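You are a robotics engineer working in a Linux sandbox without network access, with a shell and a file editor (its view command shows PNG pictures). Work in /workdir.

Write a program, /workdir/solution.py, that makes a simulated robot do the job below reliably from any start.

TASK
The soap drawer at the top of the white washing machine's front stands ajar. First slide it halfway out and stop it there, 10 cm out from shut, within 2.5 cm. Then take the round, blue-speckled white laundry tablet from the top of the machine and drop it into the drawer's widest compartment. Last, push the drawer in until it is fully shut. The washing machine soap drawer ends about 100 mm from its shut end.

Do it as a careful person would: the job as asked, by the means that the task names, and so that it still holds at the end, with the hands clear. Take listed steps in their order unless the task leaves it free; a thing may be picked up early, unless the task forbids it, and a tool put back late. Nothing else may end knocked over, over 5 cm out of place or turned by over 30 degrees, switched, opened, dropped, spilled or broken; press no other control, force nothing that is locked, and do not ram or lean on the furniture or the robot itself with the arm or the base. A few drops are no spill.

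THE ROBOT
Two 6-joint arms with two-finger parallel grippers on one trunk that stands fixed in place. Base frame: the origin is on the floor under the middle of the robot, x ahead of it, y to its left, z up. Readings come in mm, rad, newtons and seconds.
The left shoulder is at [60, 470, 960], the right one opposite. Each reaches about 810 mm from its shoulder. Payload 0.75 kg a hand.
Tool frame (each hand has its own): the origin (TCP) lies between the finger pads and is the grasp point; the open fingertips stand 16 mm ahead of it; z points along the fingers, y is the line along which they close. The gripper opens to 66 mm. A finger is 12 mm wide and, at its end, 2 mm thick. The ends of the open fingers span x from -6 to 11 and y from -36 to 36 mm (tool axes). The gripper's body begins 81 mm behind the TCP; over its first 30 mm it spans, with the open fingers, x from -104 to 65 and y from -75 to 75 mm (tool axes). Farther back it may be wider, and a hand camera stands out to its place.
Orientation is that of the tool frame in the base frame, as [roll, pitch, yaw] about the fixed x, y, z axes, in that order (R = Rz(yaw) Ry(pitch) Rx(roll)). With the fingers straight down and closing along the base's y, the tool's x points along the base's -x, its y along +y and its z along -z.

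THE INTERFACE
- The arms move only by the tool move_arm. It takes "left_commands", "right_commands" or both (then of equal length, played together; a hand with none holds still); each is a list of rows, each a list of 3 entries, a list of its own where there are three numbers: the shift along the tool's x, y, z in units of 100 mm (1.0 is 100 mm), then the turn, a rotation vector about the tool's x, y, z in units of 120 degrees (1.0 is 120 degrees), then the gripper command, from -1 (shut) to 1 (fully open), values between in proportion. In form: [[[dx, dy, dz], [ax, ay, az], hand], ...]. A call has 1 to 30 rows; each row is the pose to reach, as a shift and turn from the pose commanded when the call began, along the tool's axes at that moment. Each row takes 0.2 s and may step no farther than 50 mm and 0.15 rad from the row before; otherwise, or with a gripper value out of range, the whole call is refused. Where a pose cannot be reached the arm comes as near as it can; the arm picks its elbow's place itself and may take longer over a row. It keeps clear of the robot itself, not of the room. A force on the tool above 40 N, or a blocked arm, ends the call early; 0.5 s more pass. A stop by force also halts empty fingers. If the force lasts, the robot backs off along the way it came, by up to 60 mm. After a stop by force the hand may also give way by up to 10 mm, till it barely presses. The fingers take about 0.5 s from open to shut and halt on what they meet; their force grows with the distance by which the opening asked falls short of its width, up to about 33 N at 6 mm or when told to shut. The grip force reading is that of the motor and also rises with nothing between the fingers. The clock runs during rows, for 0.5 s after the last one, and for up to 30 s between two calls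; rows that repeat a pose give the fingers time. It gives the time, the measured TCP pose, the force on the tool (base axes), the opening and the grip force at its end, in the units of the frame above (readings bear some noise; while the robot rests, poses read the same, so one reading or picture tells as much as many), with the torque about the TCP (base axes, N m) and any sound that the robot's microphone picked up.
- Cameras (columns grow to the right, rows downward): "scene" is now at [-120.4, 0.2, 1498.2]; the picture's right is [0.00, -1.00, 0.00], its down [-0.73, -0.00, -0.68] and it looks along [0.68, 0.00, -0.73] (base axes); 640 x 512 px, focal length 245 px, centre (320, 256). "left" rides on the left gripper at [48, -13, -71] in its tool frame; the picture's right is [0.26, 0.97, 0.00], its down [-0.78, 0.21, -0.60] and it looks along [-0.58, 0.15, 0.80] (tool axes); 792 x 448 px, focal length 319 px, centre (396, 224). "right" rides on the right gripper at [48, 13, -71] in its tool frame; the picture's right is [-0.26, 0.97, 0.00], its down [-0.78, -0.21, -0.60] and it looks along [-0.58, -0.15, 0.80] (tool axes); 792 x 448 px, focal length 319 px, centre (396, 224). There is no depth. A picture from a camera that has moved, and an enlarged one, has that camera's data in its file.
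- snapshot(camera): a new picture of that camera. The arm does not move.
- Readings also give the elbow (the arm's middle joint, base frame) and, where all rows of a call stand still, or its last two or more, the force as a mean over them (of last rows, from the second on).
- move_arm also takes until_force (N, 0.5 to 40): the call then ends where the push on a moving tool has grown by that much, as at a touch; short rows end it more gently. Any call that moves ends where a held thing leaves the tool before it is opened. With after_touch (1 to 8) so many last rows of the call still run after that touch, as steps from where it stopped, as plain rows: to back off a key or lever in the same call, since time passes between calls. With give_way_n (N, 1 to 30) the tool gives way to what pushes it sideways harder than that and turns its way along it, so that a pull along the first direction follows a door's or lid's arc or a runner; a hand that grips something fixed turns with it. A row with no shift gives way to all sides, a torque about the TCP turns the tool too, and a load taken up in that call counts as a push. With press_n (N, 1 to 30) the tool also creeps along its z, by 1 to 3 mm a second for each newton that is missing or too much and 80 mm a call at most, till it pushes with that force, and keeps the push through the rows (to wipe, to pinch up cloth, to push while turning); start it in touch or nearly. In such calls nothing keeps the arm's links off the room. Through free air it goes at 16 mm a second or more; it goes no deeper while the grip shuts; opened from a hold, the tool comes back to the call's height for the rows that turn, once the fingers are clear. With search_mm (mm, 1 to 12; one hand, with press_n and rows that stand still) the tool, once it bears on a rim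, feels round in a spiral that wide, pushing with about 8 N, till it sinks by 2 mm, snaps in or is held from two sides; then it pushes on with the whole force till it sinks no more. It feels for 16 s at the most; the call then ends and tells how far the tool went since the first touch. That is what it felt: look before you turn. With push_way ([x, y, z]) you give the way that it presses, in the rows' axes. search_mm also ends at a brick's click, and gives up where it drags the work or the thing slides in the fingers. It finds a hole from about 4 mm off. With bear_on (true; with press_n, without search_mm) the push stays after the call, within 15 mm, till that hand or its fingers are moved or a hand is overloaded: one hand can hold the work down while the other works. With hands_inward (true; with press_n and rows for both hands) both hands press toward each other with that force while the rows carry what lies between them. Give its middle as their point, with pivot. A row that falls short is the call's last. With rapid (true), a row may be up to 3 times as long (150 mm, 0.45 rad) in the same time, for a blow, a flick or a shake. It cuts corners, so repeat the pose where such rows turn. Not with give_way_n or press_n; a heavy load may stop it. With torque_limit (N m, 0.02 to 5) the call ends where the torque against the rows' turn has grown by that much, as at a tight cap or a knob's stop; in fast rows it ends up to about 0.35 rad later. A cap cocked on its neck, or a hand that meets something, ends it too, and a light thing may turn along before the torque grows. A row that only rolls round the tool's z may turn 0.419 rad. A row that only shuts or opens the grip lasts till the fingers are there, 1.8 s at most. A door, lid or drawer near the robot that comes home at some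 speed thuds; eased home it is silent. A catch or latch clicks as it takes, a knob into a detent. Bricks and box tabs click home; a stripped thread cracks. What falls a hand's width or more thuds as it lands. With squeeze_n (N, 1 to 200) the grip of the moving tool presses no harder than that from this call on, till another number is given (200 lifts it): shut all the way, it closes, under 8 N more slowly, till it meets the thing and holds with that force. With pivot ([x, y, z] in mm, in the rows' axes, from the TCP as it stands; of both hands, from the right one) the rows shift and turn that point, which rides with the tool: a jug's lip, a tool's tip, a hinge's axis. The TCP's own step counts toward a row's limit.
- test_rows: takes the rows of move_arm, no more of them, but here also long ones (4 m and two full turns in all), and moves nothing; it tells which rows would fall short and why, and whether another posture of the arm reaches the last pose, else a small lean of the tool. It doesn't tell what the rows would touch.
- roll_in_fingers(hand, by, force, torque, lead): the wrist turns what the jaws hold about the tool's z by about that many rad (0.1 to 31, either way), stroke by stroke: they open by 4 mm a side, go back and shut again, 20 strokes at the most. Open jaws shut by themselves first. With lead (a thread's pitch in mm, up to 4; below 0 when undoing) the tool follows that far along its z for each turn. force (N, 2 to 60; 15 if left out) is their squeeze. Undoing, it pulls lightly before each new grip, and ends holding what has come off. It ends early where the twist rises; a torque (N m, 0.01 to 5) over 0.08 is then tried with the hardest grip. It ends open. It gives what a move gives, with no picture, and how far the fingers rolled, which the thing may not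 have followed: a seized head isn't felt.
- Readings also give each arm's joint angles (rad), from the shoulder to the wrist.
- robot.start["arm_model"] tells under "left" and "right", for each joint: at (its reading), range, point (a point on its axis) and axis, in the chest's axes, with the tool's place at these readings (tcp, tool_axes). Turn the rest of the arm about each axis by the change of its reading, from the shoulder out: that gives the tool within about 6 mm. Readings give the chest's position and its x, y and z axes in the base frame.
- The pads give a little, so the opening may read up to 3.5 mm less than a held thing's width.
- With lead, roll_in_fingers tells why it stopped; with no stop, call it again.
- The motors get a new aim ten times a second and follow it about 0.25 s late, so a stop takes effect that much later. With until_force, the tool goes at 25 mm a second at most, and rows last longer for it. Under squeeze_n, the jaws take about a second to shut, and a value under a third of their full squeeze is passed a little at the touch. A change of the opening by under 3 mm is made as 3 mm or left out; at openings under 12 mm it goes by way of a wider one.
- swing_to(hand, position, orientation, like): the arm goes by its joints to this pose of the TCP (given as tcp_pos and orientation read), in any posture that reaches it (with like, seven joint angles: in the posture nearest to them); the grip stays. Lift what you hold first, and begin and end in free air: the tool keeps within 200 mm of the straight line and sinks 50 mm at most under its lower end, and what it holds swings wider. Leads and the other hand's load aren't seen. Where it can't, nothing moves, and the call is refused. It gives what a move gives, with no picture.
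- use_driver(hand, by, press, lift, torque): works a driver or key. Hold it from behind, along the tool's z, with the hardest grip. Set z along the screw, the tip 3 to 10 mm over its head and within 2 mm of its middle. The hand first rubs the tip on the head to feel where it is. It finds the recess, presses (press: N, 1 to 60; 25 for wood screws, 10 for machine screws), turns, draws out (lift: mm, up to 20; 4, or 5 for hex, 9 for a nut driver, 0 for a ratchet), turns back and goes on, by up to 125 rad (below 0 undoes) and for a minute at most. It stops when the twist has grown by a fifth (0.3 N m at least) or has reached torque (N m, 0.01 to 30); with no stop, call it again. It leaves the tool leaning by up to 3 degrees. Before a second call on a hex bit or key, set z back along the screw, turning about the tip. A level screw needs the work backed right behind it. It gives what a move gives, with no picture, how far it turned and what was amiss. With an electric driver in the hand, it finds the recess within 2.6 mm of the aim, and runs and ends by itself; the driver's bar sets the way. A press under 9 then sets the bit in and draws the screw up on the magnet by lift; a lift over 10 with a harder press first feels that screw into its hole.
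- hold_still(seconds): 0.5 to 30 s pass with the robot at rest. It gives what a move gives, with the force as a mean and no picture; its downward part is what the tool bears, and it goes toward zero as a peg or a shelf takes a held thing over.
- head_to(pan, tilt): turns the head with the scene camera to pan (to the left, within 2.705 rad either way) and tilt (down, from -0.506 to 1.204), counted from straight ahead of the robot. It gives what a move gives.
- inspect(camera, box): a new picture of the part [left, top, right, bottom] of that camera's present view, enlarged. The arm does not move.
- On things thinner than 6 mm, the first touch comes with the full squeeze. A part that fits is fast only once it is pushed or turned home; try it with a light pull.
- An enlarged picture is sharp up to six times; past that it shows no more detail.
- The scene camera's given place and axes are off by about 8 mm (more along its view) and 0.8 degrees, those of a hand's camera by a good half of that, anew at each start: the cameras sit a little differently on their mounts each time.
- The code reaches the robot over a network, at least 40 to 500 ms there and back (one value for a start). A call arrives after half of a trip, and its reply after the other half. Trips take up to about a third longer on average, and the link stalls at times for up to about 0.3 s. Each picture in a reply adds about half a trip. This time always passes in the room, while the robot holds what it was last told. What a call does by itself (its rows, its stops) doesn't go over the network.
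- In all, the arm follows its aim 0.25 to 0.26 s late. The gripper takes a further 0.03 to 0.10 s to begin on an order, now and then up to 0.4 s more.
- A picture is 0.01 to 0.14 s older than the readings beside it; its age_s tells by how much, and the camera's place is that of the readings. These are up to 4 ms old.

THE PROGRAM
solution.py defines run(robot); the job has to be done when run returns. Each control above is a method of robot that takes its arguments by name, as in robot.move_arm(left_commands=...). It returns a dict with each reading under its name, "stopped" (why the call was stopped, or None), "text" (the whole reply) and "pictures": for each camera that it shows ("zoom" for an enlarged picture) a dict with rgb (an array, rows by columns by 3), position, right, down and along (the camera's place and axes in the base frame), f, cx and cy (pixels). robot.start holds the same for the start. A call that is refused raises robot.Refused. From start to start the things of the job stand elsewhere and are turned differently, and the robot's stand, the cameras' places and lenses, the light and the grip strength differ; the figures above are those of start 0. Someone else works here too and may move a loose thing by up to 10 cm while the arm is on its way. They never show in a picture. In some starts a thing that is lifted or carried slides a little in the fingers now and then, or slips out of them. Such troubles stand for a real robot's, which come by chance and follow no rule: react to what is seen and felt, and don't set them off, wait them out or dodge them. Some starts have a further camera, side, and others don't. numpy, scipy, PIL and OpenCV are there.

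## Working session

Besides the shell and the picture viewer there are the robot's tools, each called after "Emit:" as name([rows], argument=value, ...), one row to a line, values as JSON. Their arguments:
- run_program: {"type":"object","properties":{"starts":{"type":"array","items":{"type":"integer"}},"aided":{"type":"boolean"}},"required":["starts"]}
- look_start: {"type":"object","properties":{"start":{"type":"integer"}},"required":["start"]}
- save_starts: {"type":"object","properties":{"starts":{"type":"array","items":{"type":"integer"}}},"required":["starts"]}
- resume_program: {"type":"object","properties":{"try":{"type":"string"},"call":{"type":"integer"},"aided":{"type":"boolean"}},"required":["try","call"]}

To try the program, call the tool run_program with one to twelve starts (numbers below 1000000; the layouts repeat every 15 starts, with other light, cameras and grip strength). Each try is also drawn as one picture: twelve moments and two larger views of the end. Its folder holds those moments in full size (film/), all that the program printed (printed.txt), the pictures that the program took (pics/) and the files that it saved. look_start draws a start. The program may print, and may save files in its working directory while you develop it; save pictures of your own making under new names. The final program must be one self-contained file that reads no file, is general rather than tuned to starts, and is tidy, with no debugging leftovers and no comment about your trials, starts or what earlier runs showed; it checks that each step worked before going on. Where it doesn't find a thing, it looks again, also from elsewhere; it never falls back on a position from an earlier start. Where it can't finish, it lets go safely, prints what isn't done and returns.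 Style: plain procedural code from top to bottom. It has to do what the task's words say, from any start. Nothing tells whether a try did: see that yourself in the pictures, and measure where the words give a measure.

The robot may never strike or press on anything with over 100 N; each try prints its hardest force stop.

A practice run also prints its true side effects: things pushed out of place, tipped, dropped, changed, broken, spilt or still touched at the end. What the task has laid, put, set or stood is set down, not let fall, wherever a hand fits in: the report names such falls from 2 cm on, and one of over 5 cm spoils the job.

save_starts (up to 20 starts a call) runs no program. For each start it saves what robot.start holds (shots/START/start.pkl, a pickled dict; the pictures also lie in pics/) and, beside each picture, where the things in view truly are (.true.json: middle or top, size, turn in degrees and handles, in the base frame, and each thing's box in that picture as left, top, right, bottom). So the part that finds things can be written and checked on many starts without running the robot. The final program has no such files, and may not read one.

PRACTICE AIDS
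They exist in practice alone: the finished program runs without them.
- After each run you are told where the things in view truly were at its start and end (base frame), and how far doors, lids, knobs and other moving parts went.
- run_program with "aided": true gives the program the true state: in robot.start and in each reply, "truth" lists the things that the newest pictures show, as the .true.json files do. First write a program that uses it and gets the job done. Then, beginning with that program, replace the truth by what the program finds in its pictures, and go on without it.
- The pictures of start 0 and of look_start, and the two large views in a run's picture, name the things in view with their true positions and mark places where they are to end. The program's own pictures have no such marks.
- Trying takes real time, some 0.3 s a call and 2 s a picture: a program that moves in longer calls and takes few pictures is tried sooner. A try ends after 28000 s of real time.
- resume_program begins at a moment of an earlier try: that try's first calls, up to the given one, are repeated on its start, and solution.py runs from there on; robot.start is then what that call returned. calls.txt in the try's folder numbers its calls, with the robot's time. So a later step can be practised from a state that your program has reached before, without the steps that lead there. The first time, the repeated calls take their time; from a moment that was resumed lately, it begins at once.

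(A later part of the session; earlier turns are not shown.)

Emit:
run_program(starts=[0,9,13])

```text
start 0: the program ran to its end; ended at 93 s after 68 calls; force stops 0; side effects: none; picture: runs/008_start0/film.png
truly, at the start (base frame, mm): washing machine soap drawer middle [527.0, 36.0, 770.0], slid to 40.0 (shut 0.0, open 200.0); laundry tablet middle [538.0, -63.0, 859.0], turned -79.0 degrees; washing machine soap drawer inside top [550.0, 80.0, 741.0], turned -90.0 degrees; washing machine program dial middle [476.0, -145.0, 776.0], turned to 0.0 degrees (shut 0.0, open 315.0); washing machine power button middle [484.0, -300.0, 760.0], slid to -0.0 (shut 0.0, open 2.0); laundry detergent middle [740.0, -290.0, 991.0], turned -90.0 degrees
truly, at the end (base frame, mm): washing machine soap drawer middle [467.0, 36.0, 770.0], slid to 99.7 (shut 0.0, open 200.0); laundry tablet middle [449.0, 85.0, 750.0], turned -33.0 degrees; washing machine soap drawer inside top [490.0, 80.0, 741.0], turned -90.0 degrees; washing machine start button middle [484.0, -405.0, 760.0], slid to -0.0 (shut 0.0, open 2.0); tumble dryer water tank middle [538.0, -602.0, 768.0], slid to 0.0 (shut 0.0, open 200.0); tumble dryer program dial middle [456.0, -785.0, 776.0], turned to 0.0 degrees (shut 0.0, open 315.0); washing machine power button middle [484.0, -300.0, 760.0], slid to -0.0 (shut 0.0, open 2.0)
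truly, parts that move: washing machine soap drawer slides from 0 (shut) to 200 (open) mm: 40 at the start, 40 to 99.7 on the way, 99.7 at the end; washing machine program dial turns from 0 (shut) to 315 (open) degrees: 0 at the start, 0 to 0 on the way, 0 at the end; washing machine power button slides from 0 (shut) to 2 (open) mm: -0 at the start, -0 to -0 on the way, -0 at the end; tumble dryer water tank slides from 0 (shut) to 200 (open) mm: 0 at the start, 0 to 0 on the way, 0 at the end; tumble dryer program dial turns from 0 (shut) to 315 (open) degrees: 0 at the start, 0 to 0 on the way, 0 at the end; washing machine start button slides from 0 (shut) to 2 (open) mm: -0 at the start, -0 to -0 on the way, -0 at the end; washing machine door turns from 0 (shut) to 130 (open) degrees: 0 at the start, 0 to 0 on the way, 0 at the end
Not done: drop the tablet into it, shut it (no hand can get at the tablet).

start 9: the program ran to its end; ended at 165 s after 95 calls; force stops 0; side effects: none; picture: runs/008_start9/film.png
truly, at the start (base frame, mm): washing machine soap drawer middle [477.0, 36.0, 770.0], slid to 40.0 (shut 0.0, open 200.0); laundry tablet middle [606.0, 83.0, 859.0], turned -83.0 degrees; washing machine soap drawer inside top [500.0, 80.0, 741.0], turned -90.0 degrees; washing machine program dial middle [426.0, -145.0, 776.0], turned to 0.0 degrees (shut 0.0, open 315.0); washing machine power button middle [434.0, -300.0, 760.0], slid to -0.0 (shut 0.0, open 2.0); laundry detergent middle [690.0, -290.0, 991.0], turned -90.0 degrees; washing machine start button middle [434.0, -405.0, 760.0], slid to -0.0 (shut 0.0, open 2.0); lid middle [690.0, -290.0, 1116.0], turned -90.0 degrees
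truly, at the end (base frame, mm): washing machine soap drawer middle [517.0, 36.0, 770.0], slid to 0.0 (shut 0.0, open 200.0); laundry tablet middle [477.0, 84.0, 750.0], turned -42.0 degrees; washing machine start button middle [434.0, -405.0, 760.0], slid to -0.0 (shut 0.0, open 2.0); tumble dryer water tank middle [488.0, -602.0, 768.0], slid to 0.0 (shut 0.0, open 200.0); washing machine power button middle [434.0, -300.0, 760.0], slid to -0.0 (shut 0.0, open 2.0); tumble dryer program dial middle [406.0, -785.0, 776.0], turned to 0.0 degrees (shut 0.0, open 315.0)
truly, parts that move: washing machine soap drawer slides from 0 (shut) to 200 (open) mm: 40 at the start, 0 to 98.3 on the way, 0 at the end; washing machine program dial turns from 0 (shut) to 315 (open) degrees: 0 at the start, 0 to 0 on the way, 0 at the end; washing machine power button slides from 0 (shut) to 2 (open) mm: -0 at the start, -0 to -0 on the way, -0 at the end; washing machine start button slides from 0 (shut) to 2 (open) mm: -0 at the start, -0 to -0 on the way, -0 at the end; tumble dryer water tank slides from 0 (shut) to 200 (open) mm: 0 at the start, 0 to 0 on the way, 0 at the end; tumble dryer program dial turns from 0 (shut) to 315 (open) degrees: 0 at the start, 0 to 0 on the way, 0 at the end; washing machine door turns from 0 (shut) to 130 (open) degrees: 0 at the start, 0 to 0 on the way, 0 at the end; washer water tap turns from 0 (shut) to 90 (open) degrees: 0 at the start, 0 to 0 on the way, 0 at the end
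Done.

start 13: the program ran to its end; ended at 136 s after 100 calls; force stops 0; side effects: none; picture: runs/008_start13/film.png
truly, at the start (base frame, mm): washing machine soap drawer middle [527.0, 86.0, 770.0], slid to 40.0 (shut 0.0, open 200.0); laundry tablet middle [572.0, 180.0, 859.0], turned -46.0 degrees; washing machine soap drawer inside top [550.0, 130.0, 741.0], turned -90.0 degrees; washing machine program dial middle [476.0, -95.0, 776.0], turned to 0.0 degrees (shut 0.0, open 315.0); washing machine start button middle [484.0, -355.0, 760.0], slid to -0.0 (shut 0.0, open 2.0); laundry detergent middle [740.0, -240.0, 991.0], turned -90.0 degrees; lid middle [740.0, -240.0, 1116.0], turned -90.0 degrees
truly, at the end (base frame, mm): washing machine soap drawer middle [567.0, 86.0, 770.0], slid to 0.0 (shut 0.0, open 200.0); laundry tablet middle [536.0, 130.0, 750.0], turned -14.0 degrees; tumble dryer water tank middle [538.0, -551.0, 768.0], slid to 0.0 (shut 0.0, open 200.0); tumble dryer program dial middle [456.0, -735.0, 776.0], turned to 0.0 degrees (shut 0.0, open 315.0)
truly, parts that move: washing machine soap drawer slides from 0 (shut) to 200 (open) mm: 40 at the start, 0 to 100.8 on the way, 0 at the end; washing machine program dial turns from 0 (shut) to 315 (open) degrees: 0 at the start, 0 to 0 on the way, 0 at the end; washing machine start button slides from 0 (shut) to 2 (open) mm: -0 at the start, -0 to -0 on the way, -0 at the end; tumble dryer water tank slides from 0 (shut) to 200 (open) mm: 0 at the start, 0 to 0 on the way, 0 at the end; tumble dryer program dial turns from 0 (shut) to 315 (open) degrees: 0 at the start, 0 to 0 on the way, 0 at the end; washing machine power button slides from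 0 (shut) to 2 (open) mm: -0 at the start, -0 to -0 on the way, -0 at the end; washing machine door turns from 0 (shut) to 130 (open) degrees: 0 at the start, 0 to 0 on the way, 0 at the end
Done.
```

```bash
cd /workdir && ls runs | tail -20 && cat runs/008_start0/trace.txt | head -150 && cat runs/008_start0/printed.txt
```

```text
002_start2
003_start2
004_start2
005_start2
006_start0
006_start11
006_start5
006_start8
007_start0
007_start1
007_start12
007_start13
007_start4
007_start7
007_start9
008_start0
008_start13
008_start9
    [1] command (left [250.0, 516.9, 1060.0] lean0) -> True tip=[248.2, 516.9, 1057.7] off=[-1.8, -0.0, -2.3] w=66.1 F=[-0.1, -0.6, 0.7]  
    [2] command (right [250.0, -517.1, 1060.0] lean0) -> True tip=[249.7, -517.3, 1053.2] off=[-0.3, -0.2, -6.8] w=66.1 F=[3.8, -0.3, -7.3]  
[6] locate_machine () -> None O=[485.8, 150.2, 0.0] yaw=-0.4 q=0.73
[7] measure_drawer () -> 40.40
    [8] command (left [429.6, 39.9, 930.0] lean14) -> True tip=[-55.4, -108.0, 932.0] off=[-0.0, 2.7, 2.0] w=66.1 F=[-13.2, 20.0, -3.8]  
[9] locate_hand (left 12) -> True tip=[-58.9, -96.1, 932.8] off=[-0.0, 2.7, 2.0] w=66.1 shift=[-3.4, 11.9, 0.7] turn=[-1.4, 6.1, 1.3] q=0.69 mq=0.93
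    [10] command (left [454.1, 68.7, 890.2] lean26) -> True tip=[-37.4, -70.7, 874.9] off=[-3.0, -1.0, -16.1] w=45.1 F=[13.0, -19.7, -2.0]  
[11] locate_hand (left 6) -> True tip=[-35.0, -65.6, 870.6] off=[-3.0, -1.0, -16.1] w=45.1 shift=[-1.0, 17.0, -3.5] turn=[-0.8, 5.5, 3.5] q=0.66 mq=0.93
    [12] command (left [451.7, 63.6, 869.5] lean26) -> True tip=[-34.8, -70.0, 866.5] off=[-0.3, -0.3, 0.5] w=45.1 F=[6.1, -7.1, 3.3]  
[12] settle (left [-34.5, -69.8, 862.0]) -> True tip=[-34.8, -70.0, 866.5] off=[-0.3, -0.3, 0.5] w=45.1
[13] locate_hand (left 3) -> True tip=[-34.2, -69.5, 866.1] off=[-0.3, -0.3, 0.5] w=45.1 shift=[-0.4, 17.6, -3.8] turn=[-0.7, 5.4, 3.5] q=0.66 mq=0.93
    [14] command (left [451.4, 63.3, 862.3] lean26) -> True tip=[-33.0, -71.2, 865.0] off=[1.2, -1.7, 6.5] w=45.1 F=[2.7, -2.8, 6.2]  
    [15] command (left [450.0, 64.8, 856.3] lean26) -> True tip=[-34.9, -69.9, 859.7] off=[0.7, -1.9, 7.2] w=45.1 F=[2.2, -3.0, 5.4]  
[15] settle (left [-34.5, -69.8, 859.0] (1.50 4 6)) -> True tip=[-34.9, -69.9, 859.7] off=[0.7, -1.9, 7.2] w=45.1
    [16] command (left [450.0, 64.8, 846.3] lean26) -> True tip=[-35.1, -69.8, 850.4] off=[0.5, -1.8, 7.9] w=45.1 F=[2.9, -3.7, 5.2]  
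    [17] command (left [450.2, 64.8, 836.3] lean26) -> True tip=[-35.4, -69.7, 839.0] off=[0.0, -1.7, 6.5] w=45.1 F=[0.8, -2.6, 5.5]  
    [18] command (left [450.4, 64.8, 826.3] lean26) -> True tip=[-34.8, -69.8, 829.6] off=[0.4, -1.8, 7.1] w=45.1 F=[2.4, -3.2, 6.3]  
    [19] command (left [450.5, 64.8, 816.3] lean26) -> True tip=[-34.5, -70.6, 818.8] off=[0.6, -2.6, 6.3] w=45.1 F=[0.5, -1.5, 4.5]  
    [20] command (left [450.5, 65.3, 806.3] lean26) -> True tip=[-34.5, -69.8, 809.7] off=[0.6, -2.4, 7.2] w=45.1 F=[1.3, -3.5, 5.4]  
    [21] command (left [450.5, 65.4, 798.6] lean26) -> True tip=[-34.4, -70.1, 802.1] off=[0.7, -2.7, 7.3] w=45.1 F=[1.4, -3.0, 4.1]  
[21] lower (left [-34.5, -69.8, 802.0]) -> True tip=[-34.4, -70.1, 802.1] off=[0.7, -2.7, 7.3] w=45.1
    [22] command (left [420.7, 65.6, 810.6] lean26) -> True tip=[-65.9, -63.6, 791.1] off=[-1.0, 3.8, -15.7] w=45.1 F=[12.6, -16.9, -6.3]  
    [23] command (left [389.6, 65.9, 810.6] lean26) -> True tip=[-95.5, -63.2, 794.1] off=[0.5, 4.1, -12.7] w=45.1 F=[10.2, -16.6, -6.1]  
    [24] command (left [387.1, 65.9, 810.6] lean26) -> True tip=[-98.0, -63.5, 794.1] off=[0.5, 3.9, -12.7] w=45.1 F=[10.4, -15.2, -7.1]  
    [25] command (left [395.1, 65.8, 810.6] lean26) -> True tip=[-94.7, -62.8, 795.3] off=[-4.2, 4.6, -11.5] w=45.1 F=[-3.3, 2.7, -5.1]  
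    [26] command (left [395.1, 65.8, 935.8] lean26) -> True tip=[-92.4, -67.5, 915.6] off=[-1.8, -0.1, -16.4] w=45.1 F=[-0.4, 0.6, -7.6]  
    [27] command (left [250.0, 516.9, 1060.0] lean0) -> True tip=[-240.0, 382.5, 1048.6] off=[-1.0, -0.1, -7.6] w=66.1 F=[-0.3, 0.2, -7.5]  
[27] pull_drawer (100.00) -> None
[28] measure_drawer () -> 98.86
find_tablet  -> {centre=[49.9, -212.1, 858.9] height=9.00 score=0.66 sure=True}
find_tablet  -> {centre=[49.2, -212.5, 859.0] height=9.00 score=0.77 sure=True}
[30] survey_top () -> ({centre=[49.2, -212.5, 859.0] height=9.00 score=0.77 sure=True} (..))
[30] plan_grasp ([49.2, -212.5, 859.0] (..)) -> (right lean16)
    [31] command (right [396.5, -180.5, 991.1] lean16) -> True tip=[-89.3, -334.1, 994.6] off=[-2.5, -2.8, 3.4] w=66.1 F=[-9.2, -8.3, -2.9]  
    [32] command (right [517.8, -76.1, 941.1] lean16) -> True tip=[31.2, -226.3, 945.0] off=[-2.5, -0.3, 3.8] w=66.1 F=[-19.0, -15.2, -5.5]  
find_tablet  -> {centre=[47.1, -211.0, 862.4] height=9.00 score=0.77 sure=True}
[33] look_for_tablet (right [49.2, -212.5, 859.0]) -> {centre=[47.1, -211.0, 859.0] height=9.00 score=0.77 sure=True} tip=[31.2, -226.3, 941.6] off=[-2.5, -0.3, 3.8] w=66.1 shift=[0.0, 0.0, -3.4] turn=[0.0, 0.0, 0.0] q=0.37 mq=0.92
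    [34] command (right [525.1, -66.5, 896.9] lean16) -> True tip=[41.7, -216.4, 901.6] off=[0.8, 0.0, 8.1] w=66.1 F=[0.3, -0.5, 4.9]  
    [35] command (right [524.3, -66.5, 886.9] lean16) -> True tip=[41.6, -216.3, 891.5] off=[1.5, 0.1, 8.0] w=66.1 F=[2.2, 1.6, 5.8]  
[35] settle (right [40.9, -216.4, 887.5] (2.50 2.50 5)) -> True tip=[41.6, -216.3, 891.5] off=[1.5, 0.1, 8.0] w=66.1
find_tablet  -> {centre=[50.8, -213.7, 857.9] height=9.00 score=0.81 sure=True}
[36] look_for_tablet (right [47.1, -211.0, 859.0]) -> {centre=[50.8, -213.7, 859.0] height=9.00 score=0.81 sure=True} tip=[41.6, -216.3, 892.6] off=[1.5, 0.1, 8.0] w=66.1 shift=[0.0, 0.0, -2.2] turn=[0.0, 0.0, 0.0] q=0.37 mq=0.92
    [37] command (right [527.0, -65.7, 876.9] lean16) -> True tip=[42.9, -214.9, 881.0] off=[0.1, 0.6, 6.4] w=66.1 F=[-7.9, -7.5, 2.2]  
    [38] command (right [530.4, -65.0, 866.9] lean16) -> True tip=[44.4, -214.7, 867.9] off=[-1.8, 0.1, 3.3] w=66.1 F=[-18.7, -15.3, -0.4]  
    [39] command (right [536.1, -63.7, 856.9] lean16) -> True tip=[49.9, -213.4, 858.9] off=[-2.0, 0.0, 4.3] w=66.1 F=[-16.2, -14.4, 0.9]  
    [40] command (right [537.7, -63.3, 853.4] lean16) -> True tip=[52.8, -212.2, 855.2] off=[-0.8, 0.9, 4.0] w=66.1 F=[-20.9, -17.4, -0.4]  
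[40] lower (right [51.5, -213.0, 855.5]) -> True tip=[52.8, -212.2, 855.2] off=[-0.8, 0.9, 4.0] w=66.1
find_tablet  -> {centre=[52.4, -215.5, 859.5] height=9.00 score=0.74 sure=True}
[41] look_for_tablet (right [50.8, -213.7, 859.0]) -> {centre=[52.4, -215.5, 859.0] height=9.00 score=0.74 sure=True} tip=[52.8, -212.2, 854.8] off=[-0.8, 0.9, 4.0] w=66.1 shift=[0.0, 0.0, -2.7] turn=[0.0, 0.0, 0.0] q=0.37 mq=0.92
    [42] command (right [537.7, -63.3, 853.4] lean16) -> True tip=[53.0, -211.0, 853.5] off=[-0.5, 2.1, 2.7] w=35.3 F=[-2.0, -0.9, 3.7]  
[42] pick_tablet (right lean16) -> True tip=[53.0, -211.0, 853.5] off=[-0.5, 2.1, 2.7] w=35.3
    [43] command (right [537.2, -61.2, 890.7] lean16) -> True tip=[50.7, -213.5, 860.0] off=[-2.3, -2.5, -28.0] w=35.3 F=[4.6, 2.2, -8.4]  
    [44] command (right [539.2, -61.3, 890.7] lean18) -> True tip=[52.9, -211.8, 864.6] off=[-2.1, -0.8, -23.4] w=35.3 F=[26.0, 21.9, -0.2]  
    [45] command (right [530.3, 80.1, 890.7] lean19) -> True tip=[46.5, -71.9, 890.5] off=[1.5, -2.1, 2.5] w=35.3 F=[-16.5, -20.9, 0.1]  
[45] release_pose (right) -> ([-41.2, -57.8, 808.0] lean30) tip=[46.5, -71.9, 890.5] off=[1.5, -2.1, 2.5] w=35.3
    [46] command (right [444.2, 92.7, 890.7] lean30) -> True tip=[-41.2, -60.9, 861.9] off=[-0.1, -3.2, -26.1] w=35.3 F=[17.2, 27.6, -4.1]  
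[47] locate_hand (right 12) -> True tip=[-47.1, -54.7, 860.9] off=[-0.1, -3.2, -26.1] w=35.3 shift=[-5.9, 6.2, -3.7] turn=[-2.9, -3.4, 1.4] q=0.76 mq=0.92
    [48] command (right [450.1, 89.6, 899.8] lean33) -> True tip=[-44.5, -57.7, 865.9] off=[-3.4, -3.1, -30.2] w=35.3 F=[0.8, 3.0, -9.9]  
    [49] command (right [453.4, 89.5, 903.9] lean34) -> True tip=[-41.7, -58.1, 870.1] off=[-3.9, -3.4, -30.1] w=35.3 F=[1.7, 2.9, -7.5]  
[49] settle (right [-41.2, -57.8, 870.0] (2 2 8)) -> True tip=[-41.7, -58.1, 870.1] off=[-3.9, -3.4, -30.1] w=35.3
[50] locate_hand (right 3) -> True tip=[-41.5, -57.9, 870.6] off=[-3.9, -3.4, -30.1] w=35.3 shift=[-5.6, 6.4, -3.2] turn=[-3.0, -3.5, 1.2] q=0.73 mq=0.92
    [51] command (right [453.4, 89.5, 893.9] lean34) -> True tip=[-38.6, -54.5, 875.2] off=[-1.1, -0.1, -15.5] w=35.3 F=[12.8, 19.2, 0.2]  
    [52] command (right [453.1, 89.1, 883.9] lean34) -> True tip=[-38.9, -54.8, 867.6] off=[-1.0, 0.1, -13.1] w=35.3 F=[12.0, 19.1, -0.4]  
    [53] command (right [452.7, 88.6, 873.9] lean34) -> True tip=[-39.1, -55.2, 860.3] off=[-0.9, 0.2, -10.3] w=35.3 F=[10.3, 17.2, 0.8]  
    [54] command (right [452.3, 88.1, 863.9] lean34) -> True tip=[-39.9, -56.1, 851.8] off=[-1.3, -0.2, -8.9] w=35.3 F=[8.9, 13.7, 1.0]  
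    [55] command (right [452.0, 87.7, 853.9] lean34) -> True tip=[-39.9, -55.6, 846.4] off=[-1.0, 0.6, -4.3] w=35.3 F=[7.5, 12.1, 1.4]  
    [56] command (right [451.7, 87.2, 843.9] lean34) -> True tip=[-40.4, -56.2, 840.2] off=[-1.1, 0.7, -0.5] w=35.3 F=[6.2, 8.8, 3.7]  
    [57] command (right [451.4, 86.7, 833.9] lean34) -> True tip=[-40.1, -55.2, 836.8] off=[-0.6, 2.1, 6.1] w=35.3 F=[1.9, 3.6, 6.1]  
    [58] command (right [451.0, 85.8, 823.9] lean34) -> True tip=[-39.8, -55.1, 828.1] off=[0.1, 3.1, 7.4] w=35.3 F=[1.8, 3.2, 4.9]  
    [59] command (right [450.3, 84.5, 813.9] lean34) -> True tip=[-40.3, -56.1, 819.0] off=[0.3, 3.4, 8.3] w=35.3 F=[1.6, 3.0, 4.5]  
    [60] command (right [449.5, 83.0, 803.9] lean34) -> True tip=[-40.6, -58.0, 809.8] off=[0.8, 3.0, 9.1] w=35.3 F=[2.2, 3.4, 5.2]  
    [61] command (right [448.9, 83.3, 802.2] lean34) -> True tip=[-41.0, -58.4, 807.7] off=[1.1, 2.3, 8.7] w=35.3 F=[1.5, 2.1, 4.2]  
[61] lower (right [-41.2, -57.8, 808.0]) -> True tip=[-41.0, -58.4, 807.7] off=[1.1, 2.3, 8.7] w=35.3
    [62] command (right [448.9, 83.3, 802.2] lean34) -> True tip=[-40.6, -58.9, 805.6] off=[1.4, 1.8, 6.7] w=44.4 F=[-2.7, -5.1, 4.9]  
[62] deliver_tablet (right) -> True tip=[-40.6, -58.9, 805.6] off=[1.4, 1.8, 6.7] w=44.4
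    [63] command (right [448.9, 83.3, 935.2] lean34) -> True tip=[-42.6, -62.9, 903.4] off=[-0.6, -2.2, -28.6] w=44.4 F=[1.2, 2.0, -8.0]  
    [64] command (right [250.0, -517.1, 1060.0] lean0) -> True tip=[-235.1, -660.0, 1050.0] off=[1.4, 2.5, -6.7] w=66.1 F=[3.7, -0.2, -8.6]  
find_tablet  -> {centre=[563.6, -106.3, 858.9] height=9.00 score=0.48 sure=False}
find_tablet  -> {centre=[551.5, -108.3, 867.9] height=18.00 score=0.65 sure=True}
[66] survey_top () -> ({centre=[551.5, -108.3, 867.9] height=18.00 score=0.65 sure=True} (..))
    [67] command (left [250.0, 516.9, 1060.0] lean0) -> True tip=[-239.8, 383.4, 1053.0] off=[-0.9, 0.8, -3.2] w=66.1 F=[1.2, -0.3, -0.4]  
    [68] command (right [250.0, -517.1, 1060.0] lean0) -> True tip=[-236.0, -662.1, 1051.9] off=[0.5, 0.4, -4.8] w=66.1 F=[1.3, 0.7, -6.3]  
cpu 13 calls 68
Not done: drop the tablet into it, shut it (no hand can get at the tablet).
```

```bash
cd /workdir && sed -n 1,420p dev/src.py
```

```text
"""Open the soap drawer halfway, drop the tablet into its widest compartment, and shut it.

Lengths are in mm. Places are given in the machine's frame: its origin lies on the floor under
the front left corner of the top, x runs into the machine, y to the left and z up.
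A "view" is a picture together with its camera's place (eye) and axes.
"""
import itertools
from types import SimpleNamespace

import cv2
import numpy as np
from scipy.spatial import cKDTree
from scipy.spatial.transform import Rotation

X, Y, Z = np.eye(3)
HANDS = ("left", "right")
RANDOM = np.random.default_rng(0)

# The machine's shape, as boxes (low corner, high corner), with the drawer shut.
TOP, RIM, TRAY_FLOOR = 850.0, 815.0, 741.0
SLAB = np.array([[0, -600, 828.5], [552, 0, TOP]])
BODY = np.array([[8, -598, 0], [552, -2, 738]])
PANEL = np.array([[-2, -217, 730], [16.5, -4.4, 825]])
HANDLE = np.array([[-28, -170, 743.4], [8, -50, 766]])
DISPLAY = np.array([[-2.5, -574.5, 781.6], [-2.4, -426, 811.8]])
WALLS = (-27, -112.5, -156.5, -199)
WIDEST = (WALLS[0] + WALLS[1]) / 2
DRAWER_MIDDLE = (PANEL[0, 1] + PANEL[1, 1]) / 2
HALFWAY = 100.0
TABLET_RADIUS, TABLET_HEIGHT = 18.0, 18.0

# The hand's shape in tool axes, from the point between the fingertips (TIP, from the TCP).
# A finger's y counts outward from its inner face.
TIP = np.array([3.5, 0, 16])
FINGER = np.array([[-4.8, 0, 0], [5.1, 0, 0], [5.1, 2, 0], [-26.5, 6, -60], [15.8, 25.3, -53]])
KNUCKLE = np.array([[-40, 10, -97], [0, 0, -97], [22, 0, -66], [24, 32, -66], [20, 42, -85], [-30, 42, -90]])
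PALM = np.array([[-108, -35, -97], [-108, 35, -97], [-108, -35, -150], [-108, 35, -150], [-35, -75, -97],
                 [-35, 75, -97], [35, -75, -97], [35, 75, -97], [62, -35, -78], [62, 35, -78]])
FULLY_OPEN, WRIST_TO_TIP, WRIST_REACH = 66.0, 216.0, 578.0


# ---------------------------------------------------------------- geometry

def unit(vectors):
    return vectors / np.maximum(np.linalg.norm(vectors, axis=-1, keepdims=True), 1e-9)


def tilted(towards, lean, heading):
    """Tool axes: fingers down, camera facing `heading`, tips leaning `towards` (all in degrees)."""
    angles = [towards, -lean, heading - towards]
    return Rotation.from_euler("ZYZ", angles, degrees=True).as_matrix() @ np.diag([-1.0, 1, -1])


def bearing(vector):
    return np.degrees(np.arctan2(vector[1], vector[0]))


def lean_of(axes):
    return np.degrees(np.arccos(np.clip(-axes[2, 2], -1, 1)))


def distance_to_boxes(points, boxes):
    """The least distance from any of the points to any of the boxes; below 0 inside one."""
    least = np.inf
    for low, high in boxes:
        beyond = np.maximum(low - points, points - high)
        least = min(least, (np.linalg.norm(np.maximum(beyond, 0), axis=-1) + np.minimum(beyond.max(-1), 0)).min())
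    return least


def hand_points(width):
    """Points on the outside of the hand, in tool axes."""
    finger = np.vstack([np.linspace(FINGER[0], FINGER[3], 13), np.linspace(FINGER[2], FINGER[4], 13),
                        np.linspace(FINGER[0] + 2 * Y, [-22, 24, -55], 13), KNUCKLE]) + Y * width / 2
    return np.vstack([finger, finger * [1, -1, 1], PALM])


def view_of(picture):
    axes = np.array([picture["right"], picture["down"], picture["along"]], float).T
    return dict(rgb=np.asarray(picture["rgb"]), eye=np.array(picture["position"], float),
                axes=Rotation.from_matrix(axes).as_matrix(), f=picture["f"],
                centre=np.array([picture["cx"], picture["cy"]], float))


def seen_from(view, origin, axes):
    """The same view, in the frame with this origin and these axes."""
    return dict(view, eye=(view["eye"] - origin) @ axes, axes=axes.T @ view["axes"])


def project(view, points):
    local = (points - view["eye"]) @ view["axes"]
    return view["centre"] + view["f"] * local[..., :2] / np.maximum(local[..., 2:], 1.0)


def back_project(view, pixels, axis, level):
    """Where the rays through the pixels meet the plane on which coordinate `axis` equals `level`."""
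    flat = (pixels - view["centre"]) / view["f"]
    rays = np.concatenate([flat, np.ones_like(flat[..., :1])], -1) @ view["axes"].T
    return view["eye"] + rays * (level - view["eye"][axis]) / rays[..., axis:axis + 1]


# ---------------------------------------------------------------- fitting known edges to a picture
# An edge is (start, end, direction of its darker side, whether it slides with the drawer).

def box_outline(box, radius, eye):
    """The edges that outline a rounded box as seen from the eye."""
    low, high = box[0] + radius, box[1] - radius
    for along, side_a, side_b in itertools.product((X, Y, Z), (-1, 1), (-1, 1)):
        face_a, face_b = np.roll(along, 1) * side_a, np.roll(along, 2) * side_b
        start = np.where(face_a + face_b > 0, high, low)
        end = start + (high - low) * along
        if ((eye - start) @ face_a > radius) != ((eye - start) @ face_b > radius):
            out = unit(np.cross(along, start - eye))
            out *= np.sign(out @ (face_a + face_b))
            yield start + radius * out, end + radius * out, out


def machine_edges(eye, opening):
    """The machine's edges, and the boxes that can hide them."""
    panel, handle = PANEL - opening * X, HANDLE - opening * X
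    edges = [(*edge, False) for edge in box_outline(SLAB, 4, eye)]
    edges += [(*edge, True) for edge in (*box_outline(panel, 4, eye), *box_outline(handle, 0, eye))]
    if eye[0] < -300:
        edges += [(start, end, -out, False) for start, end, out in box_outline(DISPLAY, 0, eye)]
        for x, dark in ((handle[0, 0], -X), (panel[0, 0] - 3, X)):
            edges.append((np.array([x, *handle[1, 1:]]), np.array([x, handle[0, 1], handle[1, 2]]), dark, True))
    for y, side in itertools.product(WALLS, (-1.5, 1.5)):
        edges.append((np.array([28 - opening, y + side, RIM]), np.array([28, y + side, RIM]), Y * side, False))
    return edges, [SLAB, BODY, panel, handle]


def finger_edges(eye, width):
    edges = []
    for side, (i, j) in itertools.product((-1, 1), ((0, 1), (0, 3), (2, 4))):
        corners = (FINGER + Y * width / 2) * [1, side, 1]
        inward = unit(np.cross(corners[j] - corners[i], corners[i] - eye))
        edges.append((corners[i], corners[j], inward * np.sign(inward @ (corners.mean(0) - corners[i])), False))
    return edges, []


def behind_boxes(eye, points, boxes):
    hidden = np.zeros(len(points), bool)
    for box in boxes:
        crossings = (box + [[1.6], [-1.6]] - eye)[:, None] / (points - eye + 1e-9)
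        enter, leave = crossings.min(0).max(1), crossings.max(0).min(1)
        hidden |= (enter < leave) & (enter < 1) & (leave > 0)
    return hidden


def sample_edges(view, edges, boxes, spacing):
    """Points along the visible edges, their normals in the picture, and whether they slide."""
    samples = []
    size = np.array(view["rgb"].shape[1::-1])
    for start, end, dark, slides in edges:
        points = np.linspace(start, end, int(np.linalg.norm(end - start)) + 2)
        pixels = project(view, points)
        keep = ((points - view["eye"]) @ view["axes"][:, 2] > 25) & ~behind_boxes(view["eye"], points, boxes)
        keep &= ((pixels > -40) & (pixels < size + 40)).all(1)
        points, pixels = points[keep], pixels[keep]
        if len(points) < 3:
            continue
        normal = unit(pixels[-1] - pixels[0])[::-1] * [1, -1]
        normal *= np.sign(normal @ (project(view, points[0] + dark) - pixels[0]))
        stretch = (np.linalg.norm(pixels - pixels[0], axis=1) / spacing + 0.5).astype(int)
        samples += [[*points[k], *normal, slides] for k in np.unique(stretch, return_index=True)[1][1:]]
    samples = np.array(samples).reshape(-1, 6)
    return samples[:, :3], samples[:, 3:5], samples[:, 5:]


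def picture_edges(view, covered=None, contrast=0.012):
    """The picture's edge pixels, searchable by place and by the direction of their darker side."""
    grey = cv2.GaussianBlur(np.log(view["rgb"].mean(2, dtype=np.float32) + 25), (0, 0), 1.2)
    covered = np.zeros(grey.shape, bool) if covered is None else covered
    gx, gy = ((cv2.Sobel(grey, cv2.CV_32F, k, 1 - k) * 1250).astype(np.int16) for k in (1, 0))
    v, u = np.nonzero((cv2.Canny(gx, gy, contrast * 1e4, contrast * 2e4, L2gradient=True) > 0) & ~covered)
    pixels, normals = np.c_[u, v] + 0.5, -unit(np.c_[gx[v, u], gy[v, u]].astype(float))
    return SimpleNamespace(pixels=pixels, normals=normals, covered=covered, tree=cKDTree(np.c_[pixels, 30 * normals]))


def match(view, found, model, pivot, spread, guesses, reach, spacing):
    """Shift, turn (about the pivot) and slide a model until its edges lie on the found ones.

    `spread` is the expected size of these seven corrections. Many guesses are refined together,
    while the distance within which an edge attracts shrinks from `reach` pixels.
    """
    points, normals, slides = sample_edges(view, *model, spacing)
    if len(points) < 10 or len(found.pixels) < 10:
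        return SimpleNamespace(view=view, slide=0.0, score=-np.inf, quality=0.0)
    size, spread = np.array(found.covered.shape[::-1]), np.array(spread, float)

    def place(corrections):
        turns = Rotation.from_rotvec(corrections[:, 3:6]).as_matrix()
        local = points - pivot - slides * X * corrections[:, None, 6:]
        return project(view, local @ turns.transpose(0, 2, 1) + pivot + corrections[:, None, :3])

    slope = ((place(np.diag(spread) / 100) - project(view, points)) * normals).sum(2).T * 100
    state = np.vstack([np.zeros(7), RANDOM.normal(size=(guesses, 7))])
    for width in np.geomspace(reach, 1.5, 16):
        pixels = place(state * spread)
        cells = np.clip(pixels, 0, size - 1).astype(int)
        visible = (np.abs(pixels - size / 2) < size / 2 - 3).all(2) & ~found.covered[cells[..., 1], cells[..., 0]]
        near = found.tree.query(np.concatenate([pixels, np.broadcast_to(30 * normals, pixels.shape)], 2), eps=0.3)[1]
        gap = found.pixels[near] - pixels
        across = (gap * normals).sum(2)
        miss = across ** 2 + np.maximum((gap ** 2).sum(2) - across ** 2 - 9, 0)
        support = visible * ((found.normals[near] * normals).sum(2) > 0.92) / (1 + miss / width ** 2) ** 2
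        scores = (support - 0.25 * visible).sum(1) - (state ** 2).sum(1) / 2
        weighted = support[:, None] * slope.T / width ** 2
        state += np.linalg.solve(weighted @ slope + np.eye(7), weighted @ across[..., None] - state[..., None])[..., 0]
        order = np.argsort(-scores)
        state = state[order[:max(3, int(len(state) * 0.75))]]
    best, correction = order[0], state[0] * spread
    turn = Rotation.from_rotvec(correction[3:6]).as_matrix()
    return SimpleNamespace(view=seen_from(view, pivot + correction[:3] - turn @ pivot, turn), slide=correction[6],
                           score=scores[best], quality=support[best].sum() / max(visible[best].sum(), 600 / spacing))


def fit_machine(view, found, opening, pivot, spread, guesses, reach):
    """Correct the view's place and the drawer's opening, roughly first and then finely."""
    rough = match(view, found, machine_edges(view["eye"], opening), pivot, spread, guesses, reach, 14)
    opening += rough.slide
    fine = match(rough.view, found, machine_edges(rough.view["eye"], opening), pivot,
                 np.minimum(spread, [4, 4, 4, 0.02, 0.02, 0.02, 3]), 30, 5, 7)
    fine.opening = opening + fine.slide
    return fine


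# ---------------------------------------------------------------- finding the tablet and the bottle

def colour_maps(view):
    """How blue each pixel is, and which pixels are purple."""
    red, green, blue = np.log(cv2.GaussianBlur(view["rgb"].astype(np.float32), (0, 0), 1.0) + 10).transpose(2, 0, 1)
    return blue - red, np.minimum(red, blue) - green > 0.25


def tablet_scores(view, blueness, centres, axes, gaps):
    """For each supposed tablet: how clearly its outline parts blue from less blue, and how speckled it is."""
    sight, axes = unit(centres - view["eye"])[:, None], axes[..., None, :]
    side = unit(np.cross(sight, view["axes"][:, 1]))
    angles = np.linspace(0, 2 * np.pi, 32, endpoint=False)[:, None]
    out = np.cos(angles) * side + np.sin(angles) * np.cross(sight, side)
    along = (out * axes).sum(-1, keepdims=True)
    outline = (centres[:, None] + (TABLET_RADIUS - 2) * unit(out - along * axes) + 2 * out
               + (TABLET_HEIGHT / 2 - 2) * np.clip(5 * along, -1, 1) * axes)

    def read(inset):
        pixels = (project(view, outline - inset * out) - 0.5).astype(np.float32)
        return cv2.remap(blueness, pixels, None, cv2.INTER_LINEAR, borderValue=np.nan)

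    contrast = np.mean([np.nan_to_num(np.tanh((read(gap) - read(-gap)) / 0.08)).mean(1) for gap in gaps], 0)
    ring = read(5)
    return contrast, np.nan_to_num(np.abs(2 * ring - np.roll(ring, 2, 1) - np.roll(ring, -2, 1))).mean(1)


def find_tablet(view, covered, low, high, level, slack):
    """The best place for the tablet within an area of a surface whose level is known to within `slack`."""
    blueness, purple = colour_maps(view)
    blueness[covered | (cv2.dilate(purple.astype(np.uint8), np.ones((5, 5))) > 0)] = np.nan
    places = np.array(list(itertools.product(np.arange(low[0], high[0], 4.0), np.arange(low[1], high[1], 4.0),
                                             [level + TABLET_HEIGHT / 2])))
    contrast, speckle = tablet_scores(view, blueness, places, Z, [5])
    sight = places[(contrast * np.minimum(speckle, 0.05)).argmax()] - view["eye"]
    sight /= sight[2]
    fits = []
    for axis in (Z, X, Y, unit(X + Y), unit(X - Y)):
        flat = axis is Z
        height = TABLET_HEIGHT / 2 if flat else TABLET_RADIUS
        centre = view["eye"] + sight * (level + height - view["eye"][2])
        for size in np.geomspace(1, 0.08, 10):
            noise = size * RANDOM.normal(size=(300, 6))
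            centres = centre + noise[:, :3] * [2.5, 2.5, 0] + noise[:, 2:3] * slack * sight
            axes = unit(axis + noise[:, 3:] * ([0.05, 0.05, 0] if flat else [0.2, 0.2, 0.02]))
            contrast, speckle = tablet_scores(view, blueness, centres, axes, [1, 2.5])
            scores = contrast - 0.01 * ((centres[:, 2] - level - height) / slack) ** 2
            scores -= 4 * (1 - axes[:, 2]) if flat else 0.15
            best = np.argsort(-scores)[:12]
            centre, axis = centres[best].mean(0), unit(axes[best].mean(0))
        fits.append(SimpleNamespace(centre=centre, height=height, axis=axis, score=scores[best[0]],
                                    sure=scores[best[0]] > 0.5 and speckle[best].mean() > 0.06))
    return max(fits, key=lambda fit: fit.score)


def find_bottles(view):
    """Boxes round the purple detergent bottles that stand on the machine."""
    count, labels, stats, _ = cv2.connectedComponentsWithStats(colour_maps(view)[1].astype(np.uint8))
    boxes = []
    for label in range(1, count):
        if stats[label, cv2.CC_STAT_AREA] > 0.004 * view["f"] ** 2:
            pixels = np.argwhere(labels == label)[:, ::-1] + 0.5
            front = back_project(view, pixels, 2, TOP)[:, 0].min()
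            across = back_project(view, pixels, 0, front + 45)[:, 1]
            boxes.append(np.array([[front, across.min(), TOP], [front + 95, across.max(), TOP + 290]]))
    return boxes


# ---------------------------------------------------------------- moving the arms
# The joints are soft, so each hand has an aim (what it was told) apart from its reading, and the
# reading is off by a shift and a turn, which the hand's camera measures.

def read_pose(job, hand):
    axes = Rotation.from_euler("xyz", job.reading[hand + "_orientation"]).as_matrix()
    return np.array(job.reading[hand + "_tcp_pos"], float) + axes @ TIP, axes


def pose(job, hand):
    """Where the fingertips are, and the tool's axes, in the machine's frame."""
    tip, axes = read_pose(job, hand)
    return (tip - job.origin) @ job.axes + job.shift[hand], job.turn[hand] @ job.axes.T @ axes


def aimed_at(job, hand):
    return (job.aim[hand][0] - job.origin) @ job.axes + job.shift[hand]


def shoulder(job, hand):
    return (job.shoulder[hand] - job.origin) @ job.axes


def grip_width(job, hand):
    return job.reading[hand + "_grip_width"]


def within_reach(base, tip, axes):
    """The axes, leaned away from the shoulder as far as it takes to reach the tip; None if no lean does."""
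    hinge = unit(np.cross(tip - base, Z))
    while np.linalg.norm(tip - WRIST_TO_TIP * axes[:, 2] - base) > WRIST_REACH:
        axes = Rotation.from_rotvec(hinge * 0.01).as_matrix() @ axes
        if lean_of(axes) > 62:
            return None
    return axes


def command(job, hand, tip, axes, step=35, hold=0, **options):
    """Drive a hand in a straight line to a pose in the base frame; tells whether nothing stopped it."""
    axes = within_reach(job.shoulder[hand], tip, axes)
    if axes is None:
        raise RuntimeError("the place is out of reach")
    old_tip, old_axes = job.aim[hand]
    shift = (tip - axes @ TIP - old_tip + old_axes @ TIP) @ old_axes
    turn = Rotation.from_matrix(old_axes.T @ axes).as_rotvec()
    count = int(min(30 - hold, np.ceil(max(1, np.linalg.norm(shift) / step, np.linalg.norm(turn) / 0.11))))
    rows = [[(shift * k / count / 100).tolist(), (turn * k / count / np.radians(120)).tolist(),
             float(2 * job.grip[hand] / FULLY_OPEN - 1)] for k in range(1, count + 1)]
    job.reading = job.robot.move_arm(**{hand + "_commands": rows + rows[-1:] * hold}, **options)
    job.aim[hand] = read_pose(job, hand) if job.reading["stopped"] else (tip, axes)
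    return not job.reading["stopped"]


def move(job, hand, tip, axes=None, **options):
    axes = job.aim[hand][1] if axes is None else job.axes @ job.turn[hand].T @ axes
    return command(job, hand, job.origin + job.axes @ (tip - job.shift[hand]), axes, **options)


def nudge(job, hand, by, axes=None, step=10):
    return move(job, hand, aimed_at(job, hand) + by, axes, step=step)


def set_grip(job, hand, width, **options):
    job.grip[hand] = min(width, FULLY_OPEN)
    return command(job, hand, *job.aim[hand], **options)


def settle(job, hand, goal, tolerance=(2, 2, 5)):
    """Take out what the soft joints leave between the fingertips and a goal in free air."""
    for _ in range(6):
        tip = pose(job, hand)[0]
        if (np.abs(goal - tip) < tolerance).all() or np.linalg.norm(aimed_at(job, hand) - tip) > 45:
            break
        if not nudge(job, hand, np.clip(goal - tip, [-25, -25, -10], 25)):
            return False
    return True


def lower(job, hand, goal):
    """Go down to a goal in short steps, and halt on whatever the fingers meet."""
    for _ in range(25):
        before = pose(job, hand)[0]
        left = goal - before
        if left[2] > -1.5:
            break
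        by = left * min(1, 10 / -left[2])
        if not nudge(job, hand, by):
            return False
        tip = pose(job, hand)[0]
        pressed = tip[2] - aimed_at(job, hand)[2]
        if pressed > 22 or (pressed > 11 and (tip - before)[2] > 0.35 * by[2]):
            break
    return True


def rise(job, hand, height):
    """Go straight up until the fingertips are at least this high."""
    for _ in range(3):
        tip = pose(job, hand)[0]
        if tip[2] < height:
            aim = aimed_at(job, hand)
            move(job, hand, np.array([aim[0], aim[1], max(height + 32, aim[2] + 10)]), step=15)


def park(job, hand):
    """Take a hand to the robot's side, out of the head's view of the machine."""
    place = job.shoulder[hand] * [1, 1.1, 1] + [190, 0, 100]
    if not any(command(job, hand, place, tilted(0, 0, 0)) for _ in range(3)):
        raise RuntimeError(f"the {hand} arm is held up")


def withdraw(job, hand):
    """Rise clear of the machine, come back in front of it and park."""
    rise(job, hand, TOP + 50)
    aim = aimed_at(job, hand)
    if aim[0] > 0:
        move(job, hand, aim + aim[0] * unit((shoulder(job, hand) - aim) * [1, 1, 0]) + 20 * Z)
    job.grip[hand] = FULLY_OPEN
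    park(job, hand)


def nearer_hand(job, place):
    return min(HANDS, key=lambda hand: np.linalg.norm(place - shoulder(job, hand)))
```

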